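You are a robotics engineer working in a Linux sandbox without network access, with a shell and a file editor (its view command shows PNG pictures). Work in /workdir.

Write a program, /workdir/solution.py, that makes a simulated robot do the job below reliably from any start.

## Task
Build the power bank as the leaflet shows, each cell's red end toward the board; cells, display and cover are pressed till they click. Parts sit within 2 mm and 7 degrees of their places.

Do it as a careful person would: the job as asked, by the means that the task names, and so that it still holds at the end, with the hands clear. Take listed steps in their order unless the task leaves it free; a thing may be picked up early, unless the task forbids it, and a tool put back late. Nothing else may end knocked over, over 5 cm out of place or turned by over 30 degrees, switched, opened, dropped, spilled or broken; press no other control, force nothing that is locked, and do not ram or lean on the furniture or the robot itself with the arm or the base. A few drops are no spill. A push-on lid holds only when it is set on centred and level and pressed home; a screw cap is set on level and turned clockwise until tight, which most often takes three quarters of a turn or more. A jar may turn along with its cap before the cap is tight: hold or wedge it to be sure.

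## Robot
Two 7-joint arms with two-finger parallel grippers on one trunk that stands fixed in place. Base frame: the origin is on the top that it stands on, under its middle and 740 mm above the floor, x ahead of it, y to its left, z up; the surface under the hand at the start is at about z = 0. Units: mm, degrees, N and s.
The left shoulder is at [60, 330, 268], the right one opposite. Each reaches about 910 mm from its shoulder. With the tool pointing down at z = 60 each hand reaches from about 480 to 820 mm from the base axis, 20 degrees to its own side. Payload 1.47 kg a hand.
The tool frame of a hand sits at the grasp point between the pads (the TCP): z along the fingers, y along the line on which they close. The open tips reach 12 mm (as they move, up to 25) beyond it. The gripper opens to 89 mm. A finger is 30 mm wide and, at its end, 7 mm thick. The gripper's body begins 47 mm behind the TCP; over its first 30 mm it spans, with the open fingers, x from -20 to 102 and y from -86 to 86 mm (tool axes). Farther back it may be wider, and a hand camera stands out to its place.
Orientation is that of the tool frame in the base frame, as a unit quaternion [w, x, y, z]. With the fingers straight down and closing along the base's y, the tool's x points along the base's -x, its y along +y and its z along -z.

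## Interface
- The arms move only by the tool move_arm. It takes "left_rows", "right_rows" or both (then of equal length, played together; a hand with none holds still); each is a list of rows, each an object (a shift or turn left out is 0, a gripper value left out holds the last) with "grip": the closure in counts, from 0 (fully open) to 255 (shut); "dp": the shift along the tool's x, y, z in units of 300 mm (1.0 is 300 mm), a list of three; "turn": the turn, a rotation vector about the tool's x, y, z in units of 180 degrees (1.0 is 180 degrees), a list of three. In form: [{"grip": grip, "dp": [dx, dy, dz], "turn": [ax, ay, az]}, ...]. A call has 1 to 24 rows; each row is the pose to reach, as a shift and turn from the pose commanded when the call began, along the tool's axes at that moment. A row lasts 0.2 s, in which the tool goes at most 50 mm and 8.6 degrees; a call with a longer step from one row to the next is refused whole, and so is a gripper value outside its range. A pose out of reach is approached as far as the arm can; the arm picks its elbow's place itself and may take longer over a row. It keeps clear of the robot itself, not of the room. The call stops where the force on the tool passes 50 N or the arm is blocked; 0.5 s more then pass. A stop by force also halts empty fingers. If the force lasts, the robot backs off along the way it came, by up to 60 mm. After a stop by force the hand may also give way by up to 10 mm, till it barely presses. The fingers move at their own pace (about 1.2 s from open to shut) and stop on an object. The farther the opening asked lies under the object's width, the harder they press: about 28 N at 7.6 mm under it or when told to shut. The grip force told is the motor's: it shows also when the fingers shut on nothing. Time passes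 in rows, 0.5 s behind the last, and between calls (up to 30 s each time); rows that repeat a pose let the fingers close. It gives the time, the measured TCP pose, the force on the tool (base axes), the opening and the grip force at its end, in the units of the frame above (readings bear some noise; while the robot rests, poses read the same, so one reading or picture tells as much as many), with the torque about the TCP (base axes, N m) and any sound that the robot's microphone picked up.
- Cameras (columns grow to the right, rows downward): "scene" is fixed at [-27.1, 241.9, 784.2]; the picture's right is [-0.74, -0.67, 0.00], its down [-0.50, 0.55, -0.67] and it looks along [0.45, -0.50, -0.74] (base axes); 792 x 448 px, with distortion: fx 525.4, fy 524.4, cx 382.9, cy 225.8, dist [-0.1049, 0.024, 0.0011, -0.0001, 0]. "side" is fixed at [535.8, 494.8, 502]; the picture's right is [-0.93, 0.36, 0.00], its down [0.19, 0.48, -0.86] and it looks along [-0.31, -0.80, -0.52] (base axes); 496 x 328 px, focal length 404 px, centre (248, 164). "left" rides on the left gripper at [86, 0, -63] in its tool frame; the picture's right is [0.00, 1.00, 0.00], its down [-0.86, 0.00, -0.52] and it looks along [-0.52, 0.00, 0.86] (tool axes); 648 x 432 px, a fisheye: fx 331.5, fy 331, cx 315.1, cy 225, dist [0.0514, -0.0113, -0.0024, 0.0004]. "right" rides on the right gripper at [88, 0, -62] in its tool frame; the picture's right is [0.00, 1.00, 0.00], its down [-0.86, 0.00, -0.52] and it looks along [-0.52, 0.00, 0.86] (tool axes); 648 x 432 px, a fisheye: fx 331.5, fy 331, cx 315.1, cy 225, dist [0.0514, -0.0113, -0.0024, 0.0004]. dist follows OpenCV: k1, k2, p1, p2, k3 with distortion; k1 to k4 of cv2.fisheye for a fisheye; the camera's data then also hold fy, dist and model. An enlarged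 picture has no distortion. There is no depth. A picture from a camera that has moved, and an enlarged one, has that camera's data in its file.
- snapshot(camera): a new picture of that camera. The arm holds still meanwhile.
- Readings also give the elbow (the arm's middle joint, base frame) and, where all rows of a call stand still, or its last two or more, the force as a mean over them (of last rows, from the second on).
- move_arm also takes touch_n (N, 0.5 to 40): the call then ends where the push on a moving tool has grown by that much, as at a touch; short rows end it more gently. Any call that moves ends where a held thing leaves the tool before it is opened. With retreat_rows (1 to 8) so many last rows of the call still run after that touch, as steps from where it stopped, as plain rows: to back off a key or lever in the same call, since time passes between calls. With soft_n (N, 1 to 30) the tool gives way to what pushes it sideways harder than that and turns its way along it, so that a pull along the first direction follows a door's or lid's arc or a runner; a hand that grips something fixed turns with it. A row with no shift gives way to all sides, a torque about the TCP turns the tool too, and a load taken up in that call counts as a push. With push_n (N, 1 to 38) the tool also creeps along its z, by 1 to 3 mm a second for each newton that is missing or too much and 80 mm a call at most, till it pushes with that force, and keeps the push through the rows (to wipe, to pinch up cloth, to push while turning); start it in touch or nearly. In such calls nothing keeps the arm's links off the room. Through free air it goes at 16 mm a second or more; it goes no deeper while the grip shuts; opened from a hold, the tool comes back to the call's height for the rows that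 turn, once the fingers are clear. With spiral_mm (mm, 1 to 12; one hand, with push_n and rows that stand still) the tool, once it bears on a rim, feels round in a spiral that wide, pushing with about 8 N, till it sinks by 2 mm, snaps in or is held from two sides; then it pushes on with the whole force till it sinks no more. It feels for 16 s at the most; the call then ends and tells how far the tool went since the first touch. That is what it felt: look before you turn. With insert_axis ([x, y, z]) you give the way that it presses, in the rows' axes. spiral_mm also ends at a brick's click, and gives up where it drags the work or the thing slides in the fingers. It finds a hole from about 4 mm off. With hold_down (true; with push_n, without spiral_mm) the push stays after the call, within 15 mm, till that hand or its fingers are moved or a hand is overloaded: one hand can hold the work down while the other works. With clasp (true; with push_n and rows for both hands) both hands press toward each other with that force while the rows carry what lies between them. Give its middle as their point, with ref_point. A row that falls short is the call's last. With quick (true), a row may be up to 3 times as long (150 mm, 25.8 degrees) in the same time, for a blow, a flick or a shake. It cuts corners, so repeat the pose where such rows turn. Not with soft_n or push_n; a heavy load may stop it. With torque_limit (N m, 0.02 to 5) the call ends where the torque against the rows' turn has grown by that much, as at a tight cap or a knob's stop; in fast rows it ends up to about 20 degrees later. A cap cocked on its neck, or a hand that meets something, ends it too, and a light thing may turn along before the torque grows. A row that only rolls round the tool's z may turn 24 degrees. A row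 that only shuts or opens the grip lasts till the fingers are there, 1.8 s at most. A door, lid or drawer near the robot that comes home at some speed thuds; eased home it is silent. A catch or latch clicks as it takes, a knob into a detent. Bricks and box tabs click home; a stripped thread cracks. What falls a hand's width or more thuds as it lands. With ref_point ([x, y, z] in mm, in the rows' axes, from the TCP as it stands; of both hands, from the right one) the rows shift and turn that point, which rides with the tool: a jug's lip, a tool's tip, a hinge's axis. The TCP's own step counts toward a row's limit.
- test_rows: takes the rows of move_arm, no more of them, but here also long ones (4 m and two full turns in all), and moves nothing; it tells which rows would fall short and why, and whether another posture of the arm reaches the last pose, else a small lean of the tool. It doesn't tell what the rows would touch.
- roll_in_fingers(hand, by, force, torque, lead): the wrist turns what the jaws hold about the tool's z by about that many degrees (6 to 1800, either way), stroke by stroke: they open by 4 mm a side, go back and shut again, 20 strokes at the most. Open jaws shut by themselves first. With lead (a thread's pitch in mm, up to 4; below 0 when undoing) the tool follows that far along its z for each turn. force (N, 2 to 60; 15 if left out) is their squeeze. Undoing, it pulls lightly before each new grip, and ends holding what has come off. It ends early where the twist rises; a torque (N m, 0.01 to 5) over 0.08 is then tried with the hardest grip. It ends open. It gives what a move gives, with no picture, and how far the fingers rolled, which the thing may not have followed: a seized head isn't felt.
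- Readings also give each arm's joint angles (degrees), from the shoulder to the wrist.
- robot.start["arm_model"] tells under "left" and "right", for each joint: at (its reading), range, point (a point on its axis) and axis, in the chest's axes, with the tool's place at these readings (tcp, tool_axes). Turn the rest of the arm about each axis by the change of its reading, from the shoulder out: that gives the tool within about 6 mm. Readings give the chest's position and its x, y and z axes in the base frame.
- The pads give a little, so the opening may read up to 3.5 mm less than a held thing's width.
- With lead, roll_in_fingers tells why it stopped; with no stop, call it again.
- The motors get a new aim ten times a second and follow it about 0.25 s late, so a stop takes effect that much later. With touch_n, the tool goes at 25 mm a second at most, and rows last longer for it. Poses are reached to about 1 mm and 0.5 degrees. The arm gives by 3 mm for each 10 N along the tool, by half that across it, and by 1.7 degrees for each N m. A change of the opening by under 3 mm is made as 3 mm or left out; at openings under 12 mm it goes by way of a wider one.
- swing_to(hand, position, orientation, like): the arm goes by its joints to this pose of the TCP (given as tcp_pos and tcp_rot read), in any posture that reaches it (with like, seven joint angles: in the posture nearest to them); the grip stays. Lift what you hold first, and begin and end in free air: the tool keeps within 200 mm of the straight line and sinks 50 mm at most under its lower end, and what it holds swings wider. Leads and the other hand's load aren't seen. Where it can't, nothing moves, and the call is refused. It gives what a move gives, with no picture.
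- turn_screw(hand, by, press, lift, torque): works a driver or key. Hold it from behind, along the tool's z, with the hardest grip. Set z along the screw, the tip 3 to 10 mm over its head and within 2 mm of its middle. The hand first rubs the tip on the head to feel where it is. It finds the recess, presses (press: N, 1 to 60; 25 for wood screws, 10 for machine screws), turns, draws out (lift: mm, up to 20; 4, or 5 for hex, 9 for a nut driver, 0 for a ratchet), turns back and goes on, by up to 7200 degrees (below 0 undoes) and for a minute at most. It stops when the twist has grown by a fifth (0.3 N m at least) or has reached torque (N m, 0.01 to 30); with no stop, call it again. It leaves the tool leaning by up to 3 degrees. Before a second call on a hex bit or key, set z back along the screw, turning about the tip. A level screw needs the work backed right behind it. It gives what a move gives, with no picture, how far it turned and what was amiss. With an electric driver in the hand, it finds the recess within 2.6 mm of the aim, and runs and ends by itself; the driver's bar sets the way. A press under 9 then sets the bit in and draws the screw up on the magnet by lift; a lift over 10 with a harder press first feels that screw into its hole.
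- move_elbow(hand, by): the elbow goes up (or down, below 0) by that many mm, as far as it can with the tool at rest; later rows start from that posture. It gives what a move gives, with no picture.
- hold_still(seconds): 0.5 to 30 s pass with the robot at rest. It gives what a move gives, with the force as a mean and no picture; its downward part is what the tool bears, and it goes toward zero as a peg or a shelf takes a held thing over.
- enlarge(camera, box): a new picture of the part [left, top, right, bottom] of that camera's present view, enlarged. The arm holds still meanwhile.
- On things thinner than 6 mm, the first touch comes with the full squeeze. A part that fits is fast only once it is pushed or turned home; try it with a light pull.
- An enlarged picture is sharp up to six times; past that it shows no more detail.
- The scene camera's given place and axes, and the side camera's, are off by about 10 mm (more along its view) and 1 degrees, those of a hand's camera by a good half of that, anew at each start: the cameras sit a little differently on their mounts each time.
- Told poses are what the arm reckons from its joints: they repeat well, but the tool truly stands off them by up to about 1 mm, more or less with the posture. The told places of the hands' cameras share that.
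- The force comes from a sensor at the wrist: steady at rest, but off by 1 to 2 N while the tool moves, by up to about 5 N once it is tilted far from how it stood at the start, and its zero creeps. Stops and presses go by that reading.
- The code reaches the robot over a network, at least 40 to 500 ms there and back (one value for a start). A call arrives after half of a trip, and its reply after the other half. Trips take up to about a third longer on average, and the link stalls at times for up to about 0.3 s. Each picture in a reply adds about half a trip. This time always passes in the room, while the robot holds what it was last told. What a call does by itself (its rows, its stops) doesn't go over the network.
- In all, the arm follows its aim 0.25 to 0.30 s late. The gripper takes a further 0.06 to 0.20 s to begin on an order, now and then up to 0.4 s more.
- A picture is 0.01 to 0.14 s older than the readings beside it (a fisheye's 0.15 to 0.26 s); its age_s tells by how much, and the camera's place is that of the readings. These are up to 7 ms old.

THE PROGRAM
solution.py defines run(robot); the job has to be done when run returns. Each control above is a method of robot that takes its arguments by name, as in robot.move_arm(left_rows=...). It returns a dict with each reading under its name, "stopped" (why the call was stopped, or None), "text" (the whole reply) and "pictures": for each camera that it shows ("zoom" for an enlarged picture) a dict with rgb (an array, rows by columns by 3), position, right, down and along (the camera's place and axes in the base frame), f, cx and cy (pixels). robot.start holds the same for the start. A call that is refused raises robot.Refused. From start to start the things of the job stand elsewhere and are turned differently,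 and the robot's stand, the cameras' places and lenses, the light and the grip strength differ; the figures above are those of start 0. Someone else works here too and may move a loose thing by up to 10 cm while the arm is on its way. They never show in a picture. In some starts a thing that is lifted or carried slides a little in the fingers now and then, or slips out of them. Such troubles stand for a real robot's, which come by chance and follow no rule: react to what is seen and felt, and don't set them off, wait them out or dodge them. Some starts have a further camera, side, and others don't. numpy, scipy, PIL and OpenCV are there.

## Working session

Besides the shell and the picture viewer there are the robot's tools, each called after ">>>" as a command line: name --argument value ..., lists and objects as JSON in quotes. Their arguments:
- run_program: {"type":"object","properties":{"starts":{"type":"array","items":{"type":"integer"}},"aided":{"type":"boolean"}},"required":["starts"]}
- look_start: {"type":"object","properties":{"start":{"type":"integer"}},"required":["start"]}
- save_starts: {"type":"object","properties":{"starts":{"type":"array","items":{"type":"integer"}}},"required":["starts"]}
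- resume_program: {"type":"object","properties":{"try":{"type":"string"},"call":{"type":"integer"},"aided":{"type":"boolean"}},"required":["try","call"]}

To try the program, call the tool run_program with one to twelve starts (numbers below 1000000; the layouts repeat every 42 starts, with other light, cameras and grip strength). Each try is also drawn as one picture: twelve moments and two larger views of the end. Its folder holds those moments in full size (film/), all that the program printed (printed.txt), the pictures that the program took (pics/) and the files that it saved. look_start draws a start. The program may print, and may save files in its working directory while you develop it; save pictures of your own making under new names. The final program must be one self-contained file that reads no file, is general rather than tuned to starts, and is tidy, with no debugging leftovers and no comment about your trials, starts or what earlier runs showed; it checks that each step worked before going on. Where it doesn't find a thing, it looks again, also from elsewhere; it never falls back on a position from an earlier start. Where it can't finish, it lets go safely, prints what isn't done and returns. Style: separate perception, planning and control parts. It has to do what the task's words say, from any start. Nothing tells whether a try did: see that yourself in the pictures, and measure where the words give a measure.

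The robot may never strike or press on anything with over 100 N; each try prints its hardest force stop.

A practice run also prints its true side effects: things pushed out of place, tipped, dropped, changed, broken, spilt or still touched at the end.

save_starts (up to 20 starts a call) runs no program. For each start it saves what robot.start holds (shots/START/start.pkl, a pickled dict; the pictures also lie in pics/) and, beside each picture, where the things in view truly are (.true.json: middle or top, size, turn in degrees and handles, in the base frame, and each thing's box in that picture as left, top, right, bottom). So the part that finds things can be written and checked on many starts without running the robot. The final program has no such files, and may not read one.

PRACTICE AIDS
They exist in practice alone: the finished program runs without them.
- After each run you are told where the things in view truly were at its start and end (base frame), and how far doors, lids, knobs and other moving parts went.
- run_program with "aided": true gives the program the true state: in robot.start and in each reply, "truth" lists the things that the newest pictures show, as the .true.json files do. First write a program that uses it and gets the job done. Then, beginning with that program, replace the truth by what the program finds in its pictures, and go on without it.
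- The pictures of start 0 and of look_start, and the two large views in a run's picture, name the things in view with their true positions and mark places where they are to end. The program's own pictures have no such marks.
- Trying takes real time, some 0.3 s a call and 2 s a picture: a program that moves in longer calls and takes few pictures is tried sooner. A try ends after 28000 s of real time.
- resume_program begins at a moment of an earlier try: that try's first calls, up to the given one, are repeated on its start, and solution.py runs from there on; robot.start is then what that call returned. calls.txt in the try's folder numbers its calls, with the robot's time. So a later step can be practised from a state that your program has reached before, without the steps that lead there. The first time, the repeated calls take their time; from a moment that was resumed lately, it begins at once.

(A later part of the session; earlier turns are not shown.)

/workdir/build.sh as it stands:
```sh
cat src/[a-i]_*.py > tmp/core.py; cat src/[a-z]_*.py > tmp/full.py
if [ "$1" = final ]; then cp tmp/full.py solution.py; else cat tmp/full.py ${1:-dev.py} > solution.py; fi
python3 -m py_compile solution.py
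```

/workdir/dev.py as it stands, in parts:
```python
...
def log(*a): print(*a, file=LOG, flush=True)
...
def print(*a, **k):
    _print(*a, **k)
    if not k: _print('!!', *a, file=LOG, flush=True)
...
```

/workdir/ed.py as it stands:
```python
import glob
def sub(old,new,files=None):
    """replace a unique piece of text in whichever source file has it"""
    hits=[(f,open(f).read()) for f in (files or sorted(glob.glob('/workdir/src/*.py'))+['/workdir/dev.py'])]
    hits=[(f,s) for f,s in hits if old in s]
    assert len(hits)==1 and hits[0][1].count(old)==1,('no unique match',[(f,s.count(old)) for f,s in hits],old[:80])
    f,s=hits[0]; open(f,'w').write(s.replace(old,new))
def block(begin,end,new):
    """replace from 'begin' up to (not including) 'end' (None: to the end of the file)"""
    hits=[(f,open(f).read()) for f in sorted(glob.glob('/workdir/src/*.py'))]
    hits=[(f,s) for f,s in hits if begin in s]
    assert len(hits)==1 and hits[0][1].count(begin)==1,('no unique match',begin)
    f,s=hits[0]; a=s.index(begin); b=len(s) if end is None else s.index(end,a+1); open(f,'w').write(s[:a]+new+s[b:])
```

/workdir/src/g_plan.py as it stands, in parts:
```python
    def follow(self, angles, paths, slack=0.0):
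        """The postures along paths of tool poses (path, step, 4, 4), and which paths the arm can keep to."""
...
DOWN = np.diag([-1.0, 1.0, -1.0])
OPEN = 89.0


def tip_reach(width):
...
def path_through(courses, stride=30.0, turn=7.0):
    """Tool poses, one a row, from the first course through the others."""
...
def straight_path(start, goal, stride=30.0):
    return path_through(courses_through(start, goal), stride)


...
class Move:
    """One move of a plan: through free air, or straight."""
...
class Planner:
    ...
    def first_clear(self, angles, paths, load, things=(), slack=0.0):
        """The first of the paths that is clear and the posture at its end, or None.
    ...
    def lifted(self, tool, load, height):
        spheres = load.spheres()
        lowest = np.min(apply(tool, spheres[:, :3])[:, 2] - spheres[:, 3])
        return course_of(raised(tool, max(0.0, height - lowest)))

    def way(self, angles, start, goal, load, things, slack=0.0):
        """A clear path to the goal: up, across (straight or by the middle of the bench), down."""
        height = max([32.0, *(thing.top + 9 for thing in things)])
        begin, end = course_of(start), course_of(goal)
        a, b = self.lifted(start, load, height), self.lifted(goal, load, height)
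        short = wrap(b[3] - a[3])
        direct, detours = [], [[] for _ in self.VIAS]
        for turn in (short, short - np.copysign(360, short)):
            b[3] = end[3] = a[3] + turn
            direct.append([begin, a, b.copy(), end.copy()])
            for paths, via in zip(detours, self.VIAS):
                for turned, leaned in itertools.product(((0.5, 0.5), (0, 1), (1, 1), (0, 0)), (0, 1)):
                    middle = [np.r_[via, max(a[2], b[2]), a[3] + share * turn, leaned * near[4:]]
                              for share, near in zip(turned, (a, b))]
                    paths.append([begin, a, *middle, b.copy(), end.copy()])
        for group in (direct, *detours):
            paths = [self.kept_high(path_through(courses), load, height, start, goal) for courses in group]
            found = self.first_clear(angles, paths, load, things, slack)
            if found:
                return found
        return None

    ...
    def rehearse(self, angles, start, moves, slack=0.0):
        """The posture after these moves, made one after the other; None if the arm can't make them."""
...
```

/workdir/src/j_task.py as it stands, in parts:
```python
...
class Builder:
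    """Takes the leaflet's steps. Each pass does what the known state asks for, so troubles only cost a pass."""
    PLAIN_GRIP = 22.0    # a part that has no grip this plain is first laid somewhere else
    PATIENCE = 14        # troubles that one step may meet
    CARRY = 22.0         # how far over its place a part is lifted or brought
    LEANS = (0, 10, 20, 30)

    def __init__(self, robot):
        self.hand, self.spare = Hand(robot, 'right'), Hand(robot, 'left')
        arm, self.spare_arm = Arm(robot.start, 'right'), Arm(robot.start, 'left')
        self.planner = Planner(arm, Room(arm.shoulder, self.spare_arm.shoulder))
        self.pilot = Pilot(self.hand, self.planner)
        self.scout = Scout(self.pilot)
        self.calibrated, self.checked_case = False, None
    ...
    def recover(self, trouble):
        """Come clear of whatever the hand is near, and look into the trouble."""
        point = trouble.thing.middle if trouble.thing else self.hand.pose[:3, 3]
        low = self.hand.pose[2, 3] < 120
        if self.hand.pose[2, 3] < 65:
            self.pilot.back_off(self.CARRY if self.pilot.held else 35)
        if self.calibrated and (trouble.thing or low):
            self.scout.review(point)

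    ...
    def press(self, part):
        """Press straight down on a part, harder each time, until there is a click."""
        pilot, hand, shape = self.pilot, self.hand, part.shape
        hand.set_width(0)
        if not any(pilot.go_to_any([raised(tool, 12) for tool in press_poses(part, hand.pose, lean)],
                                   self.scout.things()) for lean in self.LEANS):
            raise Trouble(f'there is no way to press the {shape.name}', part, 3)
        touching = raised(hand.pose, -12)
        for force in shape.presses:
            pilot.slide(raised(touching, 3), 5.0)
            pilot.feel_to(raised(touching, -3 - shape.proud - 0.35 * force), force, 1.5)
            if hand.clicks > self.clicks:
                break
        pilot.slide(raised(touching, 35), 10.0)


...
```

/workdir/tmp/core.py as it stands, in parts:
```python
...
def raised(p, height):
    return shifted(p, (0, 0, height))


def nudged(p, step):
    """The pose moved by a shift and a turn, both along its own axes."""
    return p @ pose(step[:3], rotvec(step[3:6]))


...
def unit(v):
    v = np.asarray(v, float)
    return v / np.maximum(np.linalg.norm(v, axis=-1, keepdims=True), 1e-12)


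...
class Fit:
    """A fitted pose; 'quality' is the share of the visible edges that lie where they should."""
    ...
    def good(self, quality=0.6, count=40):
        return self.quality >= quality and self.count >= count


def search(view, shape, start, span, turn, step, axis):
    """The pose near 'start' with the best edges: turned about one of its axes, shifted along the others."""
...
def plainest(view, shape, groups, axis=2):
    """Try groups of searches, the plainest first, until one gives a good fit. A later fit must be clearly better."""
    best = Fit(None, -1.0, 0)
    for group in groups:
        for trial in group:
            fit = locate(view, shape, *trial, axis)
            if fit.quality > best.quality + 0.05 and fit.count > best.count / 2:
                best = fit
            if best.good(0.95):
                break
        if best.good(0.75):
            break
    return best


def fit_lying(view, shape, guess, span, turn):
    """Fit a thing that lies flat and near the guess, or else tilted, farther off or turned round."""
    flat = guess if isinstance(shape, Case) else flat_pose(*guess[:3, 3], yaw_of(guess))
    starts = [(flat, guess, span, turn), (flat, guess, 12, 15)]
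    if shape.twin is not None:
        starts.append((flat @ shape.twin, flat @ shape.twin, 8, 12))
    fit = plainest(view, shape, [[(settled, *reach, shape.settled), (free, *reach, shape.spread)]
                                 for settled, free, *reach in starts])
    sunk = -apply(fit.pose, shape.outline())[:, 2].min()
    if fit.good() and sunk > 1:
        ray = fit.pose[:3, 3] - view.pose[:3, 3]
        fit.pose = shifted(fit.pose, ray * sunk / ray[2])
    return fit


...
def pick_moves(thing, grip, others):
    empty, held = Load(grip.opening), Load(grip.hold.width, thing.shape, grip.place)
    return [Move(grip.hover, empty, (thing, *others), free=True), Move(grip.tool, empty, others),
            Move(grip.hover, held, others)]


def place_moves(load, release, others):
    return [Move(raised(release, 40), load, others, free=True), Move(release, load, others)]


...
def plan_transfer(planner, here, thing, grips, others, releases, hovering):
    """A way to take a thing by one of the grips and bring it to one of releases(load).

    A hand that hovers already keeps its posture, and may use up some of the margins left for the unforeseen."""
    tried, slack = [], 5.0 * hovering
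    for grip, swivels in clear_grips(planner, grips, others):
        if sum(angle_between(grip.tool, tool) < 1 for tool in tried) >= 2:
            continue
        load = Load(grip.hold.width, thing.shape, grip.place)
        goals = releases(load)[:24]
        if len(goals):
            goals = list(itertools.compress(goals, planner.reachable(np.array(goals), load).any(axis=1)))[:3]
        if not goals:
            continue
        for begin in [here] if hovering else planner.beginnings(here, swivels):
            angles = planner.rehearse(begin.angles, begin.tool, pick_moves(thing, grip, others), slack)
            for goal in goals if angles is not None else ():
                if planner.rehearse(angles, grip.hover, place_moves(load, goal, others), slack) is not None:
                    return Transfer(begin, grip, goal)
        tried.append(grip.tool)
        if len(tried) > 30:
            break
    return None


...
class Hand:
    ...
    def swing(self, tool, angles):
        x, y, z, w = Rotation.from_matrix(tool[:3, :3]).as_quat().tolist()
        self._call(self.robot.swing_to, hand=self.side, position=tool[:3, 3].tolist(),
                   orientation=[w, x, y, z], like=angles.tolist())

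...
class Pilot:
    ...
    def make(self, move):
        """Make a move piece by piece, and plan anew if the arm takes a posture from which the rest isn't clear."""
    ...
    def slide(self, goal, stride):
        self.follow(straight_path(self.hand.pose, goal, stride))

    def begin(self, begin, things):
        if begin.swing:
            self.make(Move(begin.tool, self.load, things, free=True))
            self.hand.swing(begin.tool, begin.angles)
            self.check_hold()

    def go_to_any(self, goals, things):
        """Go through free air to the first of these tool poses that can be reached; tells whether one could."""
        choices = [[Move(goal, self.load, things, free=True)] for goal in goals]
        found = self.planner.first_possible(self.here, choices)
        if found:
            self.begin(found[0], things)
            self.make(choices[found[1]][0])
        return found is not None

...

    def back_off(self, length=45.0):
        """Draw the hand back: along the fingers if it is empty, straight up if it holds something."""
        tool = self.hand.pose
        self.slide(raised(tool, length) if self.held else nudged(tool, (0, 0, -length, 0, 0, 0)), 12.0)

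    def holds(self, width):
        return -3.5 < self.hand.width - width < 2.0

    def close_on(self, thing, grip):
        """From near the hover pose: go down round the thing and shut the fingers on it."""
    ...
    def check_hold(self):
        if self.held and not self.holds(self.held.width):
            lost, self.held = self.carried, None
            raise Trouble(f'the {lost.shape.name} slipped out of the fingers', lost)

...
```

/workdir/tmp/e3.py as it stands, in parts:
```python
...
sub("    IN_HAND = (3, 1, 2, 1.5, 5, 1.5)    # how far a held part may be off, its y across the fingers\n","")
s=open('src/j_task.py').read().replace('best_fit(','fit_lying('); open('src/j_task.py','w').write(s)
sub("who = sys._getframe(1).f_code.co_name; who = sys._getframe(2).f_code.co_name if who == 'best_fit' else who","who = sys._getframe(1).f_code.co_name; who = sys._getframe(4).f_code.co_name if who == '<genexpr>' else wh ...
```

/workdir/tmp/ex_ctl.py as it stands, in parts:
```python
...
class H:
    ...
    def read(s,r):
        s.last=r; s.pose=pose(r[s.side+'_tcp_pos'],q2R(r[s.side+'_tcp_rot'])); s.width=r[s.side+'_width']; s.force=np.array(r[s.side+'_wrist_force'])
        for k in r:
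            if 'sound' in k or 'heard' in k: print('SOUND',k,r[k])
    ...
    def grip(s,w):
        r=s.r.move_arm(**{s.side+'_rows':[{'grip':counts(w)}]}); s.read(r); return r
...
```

```bash
cd /workdir && cat > tmp/e45.py <<'E'
from ed import *
sub("    best = Fit(None, -1.0, 0)\n","    best = Fit(groups[0][0][0], -1.0, 0)\n")
sub("    if fit.good() and sunk > 1:","    if fit.good() and sunk > 1 and not isinstance(shape, Case):")
block("    def begin(self, begin, things):","    def go_to_any(",'''    def begin(self, begin, things):
        """Take up a posture. The arm leaves out a small change of it, so that goes by way of another one."""
        hand = self.hand
        if begin.swing:
            self.make(Move(raised(begin.tool, 50), self.load, things, free=True))
            if np.abs(hand.angles - begin.angles).max() < 20:
                hand.swing(hand.pose, max(self.planner.hub_postures[:3], key=lambda to: abs(to[2] - hand.angles[2])))
            hand.swing(begin.tool, begin.angles)
            self.check_hold()

''')
block("    def back_off(self, length=45.0):","    def holds(",'''    def back_off(self, length=45.0):
        """Draw the hand back as far as the arm has room: along the fingers if it is empty, else straight up."""
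        tool = self.hand.pose
        path = straight_path(tool, raised(tool, length) if self.held else nudged(tool, (0, 0, -length, 0, 0, 0)), 8.0)
        while len(path) > 1 and not self.planner.first_clear(self.hand.angles, [path], self.load, (), self.SLACK):
            path = path[:-1]
        self.follow(path)

''')
sub("        pilot.slide(raised(touching, 35), 10.0)","        pilot.slide(raised(touching, 12), 8.0)")
# rehearse the lift as it is made
sub("""            Move(grip.hover, held, others)]
""","""            Move(raised(grip.tool, CARRY), held, others)]
""")
sub("""                if planner.rehearse(angles, grip.hover, place_moves(load, goal, others), slack) is not None:""",
"""                lifted = raised(grip.tool, CARRY)
                if planner.rehearse(angles, lifted, place_moves(load, goal, others), slack) is not None:""")
sub("""    CARRY = 22.0         # how far over its place a part is lifted or brought
""","")
sub("OPEN = 89.0\n","OPEN = 89.0\nCARRY = 22.0    # how far over its place a part is lifted or brought\n")
s=open('src/j_task.py').read().replace('self.CARRY','CARRY'); open('src/j_task.py','w').write(s)
sub("""        a, b = self.lifted(start, load, height), self.lifted(goal, load, height)
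        short""","""        a, b = self.lifted(start, load, height), self.lifted(goal, load, height)
        # Where the arm has no room to rise straight up, it rises away from its foot or toward the hub.
        asides = (0, 0), 45 * unit(a[:2] - self.arm.shoulder[:2]), 45 * unit(self.HUB[:2] - a[:2])
        rise = self.first_clear(angles, [path_through([begin, a + np.r_[aside, 0, 0, 0, 0]]) for aside in asides],
                                load, things, slack)
        if rise is None:
            return None
        a[:2] = rise[0][-1, :2, 3]
        short""")
E
PYTHONPATH=. python3 tmp/e45.py && sh build.sh && grep -n "kept_high" -A8 src/g_plan.py | tail -12; cat tmp/w5.py
```

```text
241-        return None
242-
243-    @staticmethod
244:    def kept_high(path, load, height, start, goal):
245-        """The path raised wherever a turn of the hand would dip its load, but for over its two ends."""
246-        spheres = load.spheres()
247-        lowest = np.min(path[:, 2, :3] @ spheres[:, :3].T + path[:, 2, 3:] - spheres[:, 3], axis=1)
248-        away = np.min([np.abs(path - end)[:, :2].max(axis=(1, 2)) for end in (start, goal)], axis=0) > 1e-3
249-        path[:, 2, 3] += away * np.maximum(height - lowest, 0)
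250-        return path
251-
252-    def path_for(self, angles, start, move, slack=0.0):
import sys; sys.path.insert(0,'tmp')
from plantest import *
class G:
    def evenness(s,p): return 1
def here_of(P): return Beginning(P.hub_postures[0],P.hub)
def can(P,thing,others,case,seat):
    here=here_of(P); rel=lambda load: seat_releases(P,load,case.pose@seat,others); t=time.time()
    for limit in (22,):
        p=plan_transfer(P,here,thing,all_grips(thing,P.hub,limit),others,rel,False)
        if p: return 'ok%.0f'%p.grip.cost
    places=free_places(P,thing,others,G())
    p=plan_transfer(P,here,thing,all_grips(thing,P.hub,np.inf),others,lambda load:[pl@inverse(load.place) for pl in places],False)
    if p: return 'shift%.0f%s'%(p.grip.cost,'e'*(p.grip.hold.turn==90))
    return 'NONE(%.0f,%.0f,%.0f)'%(*thing.pose[:2,3],yaw_of(thing.pose))
if __name__=='__main__':
  for s in map(int,sys.argv[1:]):
    d,P,T=setup(s); case=T['case'][0]; t=time.time(); out=['work %s'%[l for l in (0,10,20,30) if workable(P,case.pose,l)][:1]]
    al=[x for n in T if n!='leaflet' for x in T[n]]
    for n,k in (('board',0),('display',1),('cell',2),('cover',6)):
        for th in T.get(n,[]):
            oth=[x for x in al if x is not th and (n!='cover' or x is case)]
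            out.append(n[:4]+':'+can(P,th,oth,case,STEPS[k][1]))
    print(s,' '.join(out),'%.0fs'%(time.time()-t),flush=True)
```

```bash
cd /workdir && (OMP_NUM_THREADS=1 timeout 550 python3 tmp/w5.py $(seq 0 15) > tmp/p1.txt 2>&1 &) ; OMP_NUM_THREADS=1 timeout 550 python3 tmp/w5.py $(seq 16 31) > tmp/p2.txt 2>&1; sleep 5; cat tmp/p1.txt tmp/p2.txt
```

```text
0 work [20] boar:ok12 disp:ok6 cell:ok8 cell:ok15 cell:shift20 cell:ok0 cove:ok0 12s
1 work [0] boar:ok2 disp:ok0 cell:shift31 cell:ok0 cell:ok0 cell:ok0 cove:ok0 9s
2 work [0] boar:ok0 disp:ok0 cell:ok0 cell:ok3 cell:ok12 cell:ok12 cove:ok0 5s
3 work [0] boar:ok0 disp:ok0 cell:ok0 cell:ok0 cell:ok0 cell:ok0 cove:ok12 5s
4 work [0] boar:ok0 disp:ok0 cell:ok0 cell:ok0 cell:ok6 cell:ok5 cove:ok0 5s
5 work [0] boar:ok0 disp:ok0 cell:ok0 cell:shift107 cell:ok14 cell:ok0 cove:ok0 8s
6 work [10] boar:ok6 disp:ok6 cell:ok12 cell:ok12 cell:ok0 cell:ok0 cove:ok0 10s
7 work [0] boar:ok0 disp:ok0 cell:ok6 cell:ok18 cell:ok0 cell:ok0 cove:ok0 5s
8 work [10] boar:ok6 disp:ok6 cell:ok0 cell:shift20e cell:ok20 cell:ok0 cove:ok0 9s
9 work [0] boar:ok0 disp:ok0 cell:ok0 cell:ok3 cell:shift36e cell:ok14 cove:ok0 21s
10 work [0] boar:ok0 disp:ok0 cell:ok14 cell:ok6 cell:ok0 cell:ok0 cove:ok6 6s
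11 work [0] boar:ok0 disp:ok0 cell:ok0 cell:ok0 cell:ok0 cell:ok12 cove:ok0 6s
16 work [30] boar:shift0 disp:shift0 cell:ok18 cell:shift27 cell:ok6 cell:ok6 cove:ok0 11s
17 work [0] boar:ok0 disp:ok0 cell:ok0 cell:ok12 cell:ok15 cell:ok17 cove:ok0 6s
18 work [0] boar:ok0 disp:ok0 cell:ok0 cell:shift27 cell:ok0 cell:ok0 cove:ok0 5s
19 work [0] boar:ok0 disp:ok0 cell:ok0 cell:ok6 cell:ok18 cell:ok9 cove:ok0 5s
20 work [0] boar:ok0 disp:ok0 cell:ok3 cell:ok12 cell:ok0 cell:ok0 cove:ok0 5s
21 work [20] boar:ok0 disp:ok0 cell:ok8 cell:ok3 cell:ok0 cell:ok6 cove:ok0 4s
22 work [0] boar:ok0 disp:ok0 cell:ok0 cell:shift30e cell:ok6 cell:ok12 cove:ok0 8s
23 work [0] boar:ok0 disp:ok0 cell:ok0 cell:ok6 cell:ok0 cell:ok0 cove:ok0 4s
24 work [0] boar:ok0 disp:ok0 cell:ok0 cell:ok18 cell:ok6 cell:ok3 cove:ok0 5s
25 work [0] boar:ok0 disp:ok0 cell:ok9 cell:ok12 cell:ok6 cell:ok12 cove:ok0 6s
26 work [0] boar:ok0 disp:ok0 cell:ok0 cell:shift74e cell:ok18 cell:ok0 cove:ok0 7s
27 work [0] boar:ok0 disp:ok0 cell:ok0 cell:ok14 cell:ok0 cell:ok0 cove:ok0 5s
28 work [0] boar:ok0 disp:ok0 cell:ok11 cell:ok0 cell:ok8 cell:ok12 cove:ok0 6s
29 work [0] boar:ok12 disp:ok0 cell:ok0 cell:ok6 cell:ok12 cell:ok0 cove:ok0 9s
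30 work [0] boar:ok0 disp:ok0 cell:ok0 cell:ok0 cell:ok0 cell:shift27 cove:ok0 5s
31 work [0] boar:ok0 disp:ok0 cell:ok0 cell:ok18 cell:ok6 cell:ok6 cove:shift52 6s
```

>>> run_program --starts '[17,21,22,26,30,31]'

```text
start 17: the program ran to its end; ended at 479 s after 343 calls; force stops 0; side effects: none; picture: runs/029_start17/film.png
truly, at the start (base frame, mm): power bank case middle [325.0, -134.0, 10.0], turned 81.0 degrees; charger board middle [298.0, 36.0, 14.0], turned -70.0 degrees; purple cell middle [437.0, -56.0, 12.0], turned 22.0 degrees; purple cell middle [197.0, -276.0, 9.0], turned -168.0 degrees; purple cell middle [183.0, -200.0, 9.0], turned 104.0 degrees; purple cell middle [557.0, -402.0, 9.0], turned 80.0 degrees; charge display middle [368.0, 61.0, 14.0], turned -70.0 degrees; power bank cover middle [421.0, -252.0, 10.0], turned -76.0 degrees; power bank leaflet middle [601.0, -142.0, 133.0], turned -91.0 degrees; small parts mat middle [330.0, 48.0, 5.0], turned -70.0 degrees; cell mat middle [349.0, -323.0, 4.0], turned -90.0 degrees; black work mat middle [354.0, -138.0, 2.0], turned -90.0 degrees; scrap tray middle [349.0, 213.0, 11.0], turned -90.0 degrees; orange phone leaflet middle [583.0, 398.0, 133.0], turned -90.0 degrees
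truly, at the end (base frame, mm): power bank case middle [328.0, -130.0, 9.0], turned 81.0 degrees; charger board middle [317.0, -201.0, 14.0], turned 81.0 degrees; purple cell middle [335.0, -153.0, 14.0], turned 81.0 degrees; purple cell middle [347.0, -83.0, 14.0], turned 81.0 degrees; purple cell middle [313.0, -149.0, 14.0], turned 81.0 degrees; purple cell middle [325.0, -79.0, 14.0], turned 81.0 degrees; charge display middle [317.0, -196.0, 19.0], turned 80.0 degrees; power bank cover middle [328.0, -130.0, 20.0], turned 82.0 degrees; black work mat middle [354.0, -137.0, 2.0], turned -90.0 degrees; small parts mat middle [330.0, 48.0, 5.0], turned -70.0 degrees; power bank leaflet middle [601.0, -132.0, 133.0], turned -92.0 degrees; scrap tray middle [349.0, 213.0, 11.0], turned -90.0 degrees; cell mat middle [349.0, -323.0, 4.0], turned -90.0 degrees; phone cover middle [319.0, 398.0, 29.0], turned -90.0 degrees; orange phone leaflet middle [583.0, 398.0, 133.0], turned -90.0 degrees; green parts mat middle [339.0, 590.0, 5.0], turned -90.0 degrees
board: the board lies askew
cover: the cover does not sit in the fingers as it should
The power bank is built.
calls 343 pictures 90 cpu 31

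start 21: the program ran to its end; ended at 450 s after 314 calls; force stops 0; side effects: none; picture: runs/029_start21/film.png
truly, at the start (base frame, mm): power bank case middle [262.0, -209.0, 8.0], turned 173.0 degrees; charger board middle [348.0, 39.0, 14.0], turned -98.0 degrees; purple cell middle [324.0, -435.0, 9.0], turned 9.0 degrees; purple cell middle [477.0, -440.0, 9.0], turned -120.0 degrees; purple cell middle [242.0, -111.0, 9.0], turned -174.0 degrees; purple cell middle [243.0, -290.0, 9.0], turned 170.0 degrees; charge display middle [422.0, 28.0, 14.0], turned -98.0 degrees; power bank cover middle [474.0, -141.0, 10.0], turned -86.0 degrees; black work mat middle [406.0, -152.0, 2.0], turned -88.0 degrees; small parts mat middle [382.0, 34.0, 5.0], turned -98.0 degrees; power bank leaflet middle [629.0, -176.0, 133.0], turned -89.0 degrees; cell mat middle [399.0, -323.0, 4.0], turned -90.0 degrees; scrap tray middle [399.0, 213.0, 11.0], turned -90.0 degrees
truly, at the end (base frame, mm): power bank case middle [264.0, -207.0, 8.0], turned 172.0 degrees; charger board middle [335.0, -216.0, 14.0], turned 172.0 degrees; purple cell middle [216.0, -189.0, 12.0], turned 172.0 degrees; purple cell middle [213.0, -211.0, 12.0], turned 172.0 degrees; purple cell middle [283.0, -221.0, 13.0], turned 173.0 degrees; purple cell middle [286.0, -199.0, 13.0], turned 172.0 degrees; charge display middle [330.0, -216.0, 19.0], turned 173.0 degrees; power bank cover middle [264.0, -207.0, 19.0], turned 172.0 degrees; small parts mat middle [382.0, 34.0, 5.0], turned -98.0 degrees; black work mat middle [407.0, -152.0, 2.0], turned -88.0 degrees; scrap tray middle [399.0, 213.0, 11.0], turned -90.0 degrees; power bank leaflet middle [629.0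, -176.0, 133.0], turned -89.0 degrees; cell mat middle [399.0, -323.0, 4.0], turned -90.0 degrees; phone cover middle [369.0, 398.0, 29.0], turned -90.0 degrees; blue battery middle [429.0, 590.0, 14.0], turned -90.0 degrees; green parts mat middle [389.0, 590.0, 5.0], turned -90.0 degrees
display: the fingers have no room at the seat
cell: the cell is not seen where it was
The power bank is built.
calls 314 pictures 83 cpu 32

start 22: the program ran to its end; ended at 488 s after 359 calls; force stops 0; side effects: none; picture: runs/029_start22/film.png
truly, at the start (base frame, mm): power bank case middle [268.0, -67.0, 8.0], turned 171.0 degrees; charger board middle [347.0, 36.0, 14.0], turned -92.0 degrees; purple cell middle [500.0, -390.0, 9.0], turned -97.0 degrees; purple cell middle [209.0, -361.0, 9.0], turned -89.0 degrees; purple cell middle [252.0, -222.0, 9.0], turned -87.0 degrees; purple cell middle [396.0, -440.0, 9.0], turned -87.0 degrees; charge display middle [421.0, 34.0, 14.0], turned -92.0 degrees; power bank cover middle [430.0, -217.0, 10.0], turned -96.0 degrees; cell mat middle [399.0, -323.0, 4.0], turned -90.0 degrees; small parts mat middle [381.0, 35.0, 5.0], turned -92.0 degrees; black work mat middle [404.0, -138.0, 2.0], turned -90.0 degrees; power bank leaflet middle [652.0, -119.0, 133.0], turned -89.0 degrees; scrap tray middle [399.0, 213.0, 11.0], turned -90.0 degrees
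truly, at the end (base frame, mm): power bank case middle [271.0, -66.0, 8.0], turned 172.0 degrees; charger board middle [341.0, -77.0, 14.0], turned 172.0 degrees; purple cell middle [223.0, -48.0, 12.0], turned 172.0 degrees; purple cell middle [220.0, -70.0, 12.0], turned 172.0 degrees; purple cell middle [293.0, -58.0, 13.0], turned 172.0 degrees; purple cell middle [290.0, -80.0, 13.0], turned 172.0 degrees; charge display middle [337.0, -76.0, 19.0], turned 172.0 degrees; power bank cover middle [271.0, -66.0, 19.0], turned 172.0 degrees; small parts mat middle [381.0, 35.0, 5.0], turned -92.0 degrees; black work mat middle [404.0, -138.0, 2.0], turned -90.0 degrees; scrap tray middle [399.0, 213.0, 11.0], turned -90.0 degrees; power bank leaflet middle [652.0, -119.0, 133.0], turned -89.0 degrees; cell mat middle [399.0, -323.0, 4.0], turned -90.0 degrees; phone cover middle [369.0, 398.0, 29.0], turned -90.0 degrees; blue battery middle [429.0, 590.0, 14.0], turned -90.0 degrees; green parts mat middle [389.0, 590.0, 5.0], turned -90.0 degrees
display: the display slipped out of the fingers
The power bank is built.
calls 359 pictures 109 cpu 39

start 26: the program ran to its end; ended at 463 s after 328 calls; force stops 0; side effects: none; picture: runs/029_start26/film.png
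truly, at the start (base frame, mm): power bank case middle [362.0, -138.0, 10.0], turned -90.0 degrees; charger board middle [346.0, 60.0, 14.0], turned -108.0 degrees; purple cell middle [251.0, -174.0, 9.0], turned 122.0 degrees; purple cell middle [371.0, -484.0, 9.0], turned 13.0 degrees; purple cell middle [117.0, -165.0, 9.0], turned -3.0 degrees; purple cell middle [300.0, -256.0, 11.0], turned 59.0 degrees; charge display middle [417.0, 37.0, 14.0], turned -108.0 degrees; power bank cover middle [435.0, -119.0, 10.0], turned 93.0 degrees; power bank leaflet middle [647.0, -118.0, 133.0], turned -90.0 degrees; small parts mat middle [379.0, 49.0, 5.0], turned -108.0 degrees; black work mat middle [404.0, -138.0, 2.0], turned -90.0 degrees; cell mat middle [393.0, -372.0, 4.0], turned -108.0 degrees; scrap tray middle [399.0, 213.0, 11.0], turned -90.0 degrees
truly, at the end (base frame, mm): power bank case middle [364.0, -137.0, 9.0], turned -91.0 degrees; charger board middle [365.0, -65.0, 14.0], turned -91.0 degrees; purple cell middle [353.0, -116.0, 14.0], turned -91.0 degrees; purple cell middle [375.0, -187.0, 14.0], turned -91.0 degrees; purple cell middle [352.0, -187.0, 14.0], turned -91.0 degrees; purple cell middle [375.0, -116.0, 14.0], turned -90.0 degrees; charge display middle [365.0, -70.0, 19.0], turned -91.0 degrees; power bank cover middle [364.0, -137.0, 20.0], turned -91.0 degrees; small parts mat middle [379.0, 49.0, 5.0], turned -108.0 degrees; black work mat middle [405.0, -138.0, 2.0], turned -90.0 degrees; power bank leaflet middle [647.0, -118.0, 133.0], turned -90.0 degrees; scrap tray middle [399.0, 213.0, 11.0], turned -90.0 degrees; phone cover middle [369.0, 398.0, 29.0], turned -90.0 degrees; cell mat middle [393.0, -372.0,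 4.0], turned -108.0 degrees; blue battery middle [429.0, 590.0, 14.0], turned -90.0 degrees; green parts mat middle [389.0, 590.0, 5.0], turned -90.0 degrees
board: the board slipped out of the fingers
The power bank is built.
calls 328 pictures 87 cpu 29

start 30: the program ran to its end; ended at 413 s after 306 calls; force stops 0; side effects: none; picture: runs/029_start30/film.png
truly, at the start (base frame, mm): power bank case middle [294.0, -51.0, 9.0], turned -10.0 degrees; charger board middle [302.0, 82.0, 14.0], turned -84.0 degrees; purple cell middle [514.0, -303.0, 9.0], turned 92.0 degrees; purple cell middle [335.0, -139.0, 12.0], turned -34.0 degrees; purple cell middle [214.0, -153.0, 9.0], turned 160.0 degrees; purple cell middle [162.0, -300.0, 9.0], turned -169.0 degrees; charge display middle [375.0, 89.0, 14.0], turned -84.0 degrees; power bank cover middle [454.0, -138.0, 10.0], turned -90.0 degrees; cell mat middle [399.0, -323.0, 4.0], turned -90.0 degrees; small parts mat middle [336.0, 85.0, 5.0], turned -84.0 degrees; scrap tray middle [399.0, 213.0, 11.0], turned -90.0 degrees; power bank leaflet middle [644.0, -115.0, 133.0], turned -92.0 degrees; black work mat middle [404.0, -138.0, 2.0], turned -90.0 degrees; orange phone leaflet middle [633.0, 398.0, 133.0], turned -90.0 degrees; phone cover middle [369.0, 398.0, 29.0], turned -90.0 degrees
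truly, at the end (base frame, mm): power bank case middle [295.0, -49.0, 9.0], turned -10.0 degrees; charger board middle [225.0, -36.0, 11.0], turned -10.0 degrees; purple cell middle [342.0, -69.0, 15.0], turned -11.0 degrees; purple cell middle [272.0, -56.0, 13.0], turned -11.0 degrees; purple cell middle [276.0, -35.0, 13.0], turned -10.0 degrees; purple cell middle [346.0, -47.0, 15.0], turned -12.0 degrees; charge display middle [229.0, -37.0, 16.0], turned -10.0 degrees; power bank cover middle [295.0, -49.0, 19.0], turned -10.0 degrees; black work mat middle [404.0, -138.0, 2.0], turned -90.0 degrees; small parts mat middle [336.0, 85.0, 5.0], turned -84.0 degrees; power bank leaflet middle [644.0, -115.0, 133.0], turned -92.0 degrees; scrap tray middle [399.0, 213.0, 11.0], turned -90.0 degrees; cell mat middle [399.0, -323.0, 4.0], turned -90.0 degrees; phone cover middle [369.0, 398.0, 29.0], turned -90.0 degrees; blue battery middle [429.0, 590.0, 14.0], turned -90.0 degrees; green parts mat middle [389.0, 590.0, 5.0], turned -90.0 degrees
cell: the cell lies askew
cell: the cell is not seen where it was
The power bank is built.
calls 306 pictures 81 cpu 25

start 31: the program ran to its end; ended at 467 s after 306 calls; force stops 0; side effects: none; picture: runs/029_start31/film.png
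truly, at the start (base frame, mm): power bank case middle [254.0, -119.0, 10.0], turned 149.0 degrees; charger board middle [375.0, 69.0, 14.0], turned -95.0 degrees; purple cell middle [433.0, -259.0, 9.0], turned 166.0 degrees; purple cell middle [175.0, -293.0, 9.0], turned 8.0 degrees; purple cell middle [582.0, -370.0, 9.0], turned 173.0 degrees; purple cell middle [260.0, -236.0, 11.0], turned 148.0 degrees; charge display middle [449.0, 63.0, 14.0], turned -95.0 degrees; power bank cover middle [364.0, -437.0, 7.0], turned 170.0 degrees; cell mat middle [399.0, -323.0, 4.0], turned -90.0 degrees; power bank leaflet middle [656.0, -109.0, 133.0], turned -90.0 degrees; small parts mat middle [409.0, 66.0, 5.0], turned -95.0 degrees; black work mat middle [346.0, -147.0, 2.0], turned -81.0 degrees; scrap tray middle [399.0, 213.0, 11.0], turned -90.0 degrees; orange phone leaflet middle [633.0, 398.0, 133.0], turned -90.0 degrees
truly, at the end (base frame, mm): power bank case middle [256.0, -117.0, 9.0], turned 149.0 degrees; charger board middle [317.0, -153.0, 14.0], turned 149.0 degrees; purple cell middle [219.0, -81.0, 14.0], turned 149.0 degrees; purple cell middle [268.0, -137.0, 14.0], turned 149.0 degrees; purple cell middle [208.0, -100.0, 14.0], turned 148.0 degrees; purple cell middle [280.0, -118.0, 14.0], turned 149.0 degrees; charge display middle [313.0, -151.0, 19.0], turned 149.0 degrees; power bank cover middle [256.0, -117.0, 20.0], turned 148.0 degrees; black work mat middle [347.0, -147.0, 2.0], turned -81.0 degrees; small parts mat middle [409.0, 66.0, 5.0], turned -95.0 degrees; scrap tray middle [399.0, 213.0, 11.0], turned -90.0 degrees; power bank leaflet middle [656.0, -109.0, 133.0], turned -90.0 degrees; cell mat middle [399.0, -323.0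, 4.0], turned -90.0 degrees; phone cover middle [369.0, 398.0, 29.0], turned -90.0 degrees; blue battery middle [429.0, 590.0, 14.0], turned -90.0 degrees; green parts mat middle [389.0, 590.0, 5.0], turned -90.0 degrees
The power bank is built.
calls 306 pictures 73 cpu 28
```

```bash
cd /workdir; grep -n "leaflet" runs/029_start17/log.txt | tail -2; python3 - <<'E'
import re,glob
for d in sorted(glob.glob('/workdir/runs/029_*')):
    for l in open(d+'/log.txt'):
        m=re.search(r'#(\d+) (\w+) (\d+) (\{.*?\}).*?F \[(.*?)\]',l)
        if m and 'touch_n\': 1' not in l and 'touch_n\': 2' not in l and 'touch_n\': 3' not in l:
            f=[float(x) for x in m.group(5).split()]
            if max(map(abs,f))>2.2: print(d[-10:],l[:150].rstrip())
E
awk '/plan cell\(55/&&!f{f=NR} {a[NR]=$0} END{for(i=f-3;i<f+30;i++)print i": "a[i]}' runs/029_start17/log.txt | grep -v hold_still | cut -c1-170
```

```text
101:< sweep 0.5s leaflet 0.68 (595.1 -140.5 0.0 | 0.0 0.0 -90.5)
109:< sweep 0.4s leaflet 0.68 (595.1 -140.5 0.0 | 0.0 0.0 -90.5)
29_start26   #132 move_arm 4 {'touch_n': 4.0}  [363.  -71.3  44.9] w 24.1 F [-0.9 -0.4  3.2]
29_start26   #165 move_arm 3 {'touch_n': 4.0}  [ 351.4 -117.    41.7] w 18.2 F [-1.8  0.3  3.1]
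29_start26   #229 move_arm 4 {'touch_n': 4.0}  [ 350.8 -190.4   43.6] w 18.2 F [0.  1.4 2.5]
29_start26   #317 move_arm 3 {'touch_n': 4.0}  [ 363.6 -136.3   41.5] w 46.9 F [-1.1 -1.   2.9]
29_start30   #223 move_arm 3 {}  [ 173.7 -298.6   53.6] w 18.1 F [ 2.4  1.1 -3.4]
29_start31   #285 move_arm 1 {} grip 146 [281.9   9.7  27.4] w 46.7 F [-0.6 -0.6  3. ]
366:   #238 move_arm 3 {}  [340.9 -84.6  66.9] w 0.0 F [-0.3  0.1  0.2]    
367: < press_home 0.3s 
368: > fetch cell
369: > plan cell(554.0 -401.4 9.2 | 0.0 0.0 80.0)
370: < plan 1.6s None
371: > shift cell(554.0 -401.4 9.2 | 0.0 0.0 80.0)
372: > plan cell(554.0 -401.4 9.2 | 0.0 0.0 80.0)
373: < plan 0.8s cost 17 open 29.4 swing False (552.3 -393.8 31.0 | 171.9 -9.9 81.4)
374:   #239 move_arm 1 {} grip 171 [341.1 -84.6  66.7] w 28.8 F [-0.3  0.1  0.3]    
375:   #240 move_arm 10 {}  [ 333.2 -135.2   80.6] w 28.8 F [-0.2  0.   0.4]   [ 10 -11  26 155   8  35  59] 
376:   #241 move_arm 10 {}  [ 412.1 -246.7   84.5] w 28.8 F [-0.1  0.1  0.5]   [ 18 -11  -6 159  14  21 -27] 
377:   #242 move_arm 8 {}  [ 542.4 -402.4   84.7] w 28.8 F [-0.3 -0.1  0.3]    
379:   fit p69 refit cell span 3 q 0.72 n 171 (554.9 -402.4 7.9 | -0.0 -0.0 80.1) d [-0.8 -1.  -1.3 -0.  -0.   0. ]
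380:   fit p69 refit cell span 3 q 0.71 n 171 (554.8 -402.2 8.4 | -0.0 -0.7 80.1) d [-0.6 -0.9 -0.8 -0.  -0.7  0.1]
381:   fit p69 refit cell span 12 q 0.72 n 171 (554.9 -402.4 7.9 | -0.0 -0.0 80.1) d [-0.8 -1.  -1.3 -0.  -0.   0. ]
382:   fit p69 refit cell span 12 q 0.71 n 171 (554.8 -402.2 8.4 | -0.0 -0.7 80.1) d [-0.6 -0.9 -0.8 -0.  -0.7  0.1]
383: > plan cell(554.8 -401.7 9.2 | -0.0 -0.0 80.1)
384: < plan 0.4s cost 14 open 29.4 swing False (551.6 -402.0 31.0 | 171.9 -9.9 81.5)
385:   #245 move_arm 4 {}  [ 547.7 -405.5   52.2] w 28.8 F [-0.2  0.   0.2]    
386:   #246 move_arm 9 {'touch_n': 4.0}  [ 552.  -401.4   31.8] w 28.8 F [-0.9  0.1  2. ]   [   4   21  -14  128   35   27 -120] 
387:   #247 move_arm 1 {} grip 228 [ 551.8 -401.4   31.3] w 18.4 F [-1.7 -0.1  2.2]    
388:   #248 move_arm 3 {}  [ 552.1 -401.2   53.3] w 18.4 F [ 0.   0.2 -0.3]    
389: > lay_down
391:   fit p70 refit_held cell span 0 q 0.30 n 171 (554.6 -400.5 32.2 | -7.8 -0.3 80.6) d [ 0.9  0.5  1.7 -0.  -0.2  0.3]
392:   fit p70 refit_held cell span 2 q 0.30 n 171 (554.6 -400.6 32.1 | -7.8 -0.2 80.6) d [ 0.8  0.5  1.6  0.  -0.1  0.3]
393:   fit p70 refit_held cell span 10 q 0.30 n 171 (554.6 -401.2 31.5 | -7.8 0.0 80.5) d [ 0.2  0.5  1.1 -0.   0.1  0.3]
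394:   #251 move_arm 10 {}  [ 360.4 -279.5   65.6] w 18.4 F [-0.1  0.  -0.1]   [ 13 -16  -6 167  17  24 -89] 
395:   #252 move_arm 10 {}  [219.2 -90.6  63.4] w 18.4 F [ 0.1  0.  -0.3]   [ 38 -22  23 172  32  22 -49] 
396:   #253 move_arm 17 {'touch_n': 4.0}  [219.9 -90.9  31.6] w 18.4 F [-0.1  0.4  1.1]  stopped in row 17 (right hand): the force on the tool change [ 41 -11  22 171  36
397:   #254 move_arm 1 {} grip 189 [219.9 -91.   31.5] w 23.2 F [-0.2  0.2  0.3]    
398:   #255 move_arm 6 {}  [218.  -98.7  75.3] w 23.2 F [-0.4 -0.1  0.1]    
```

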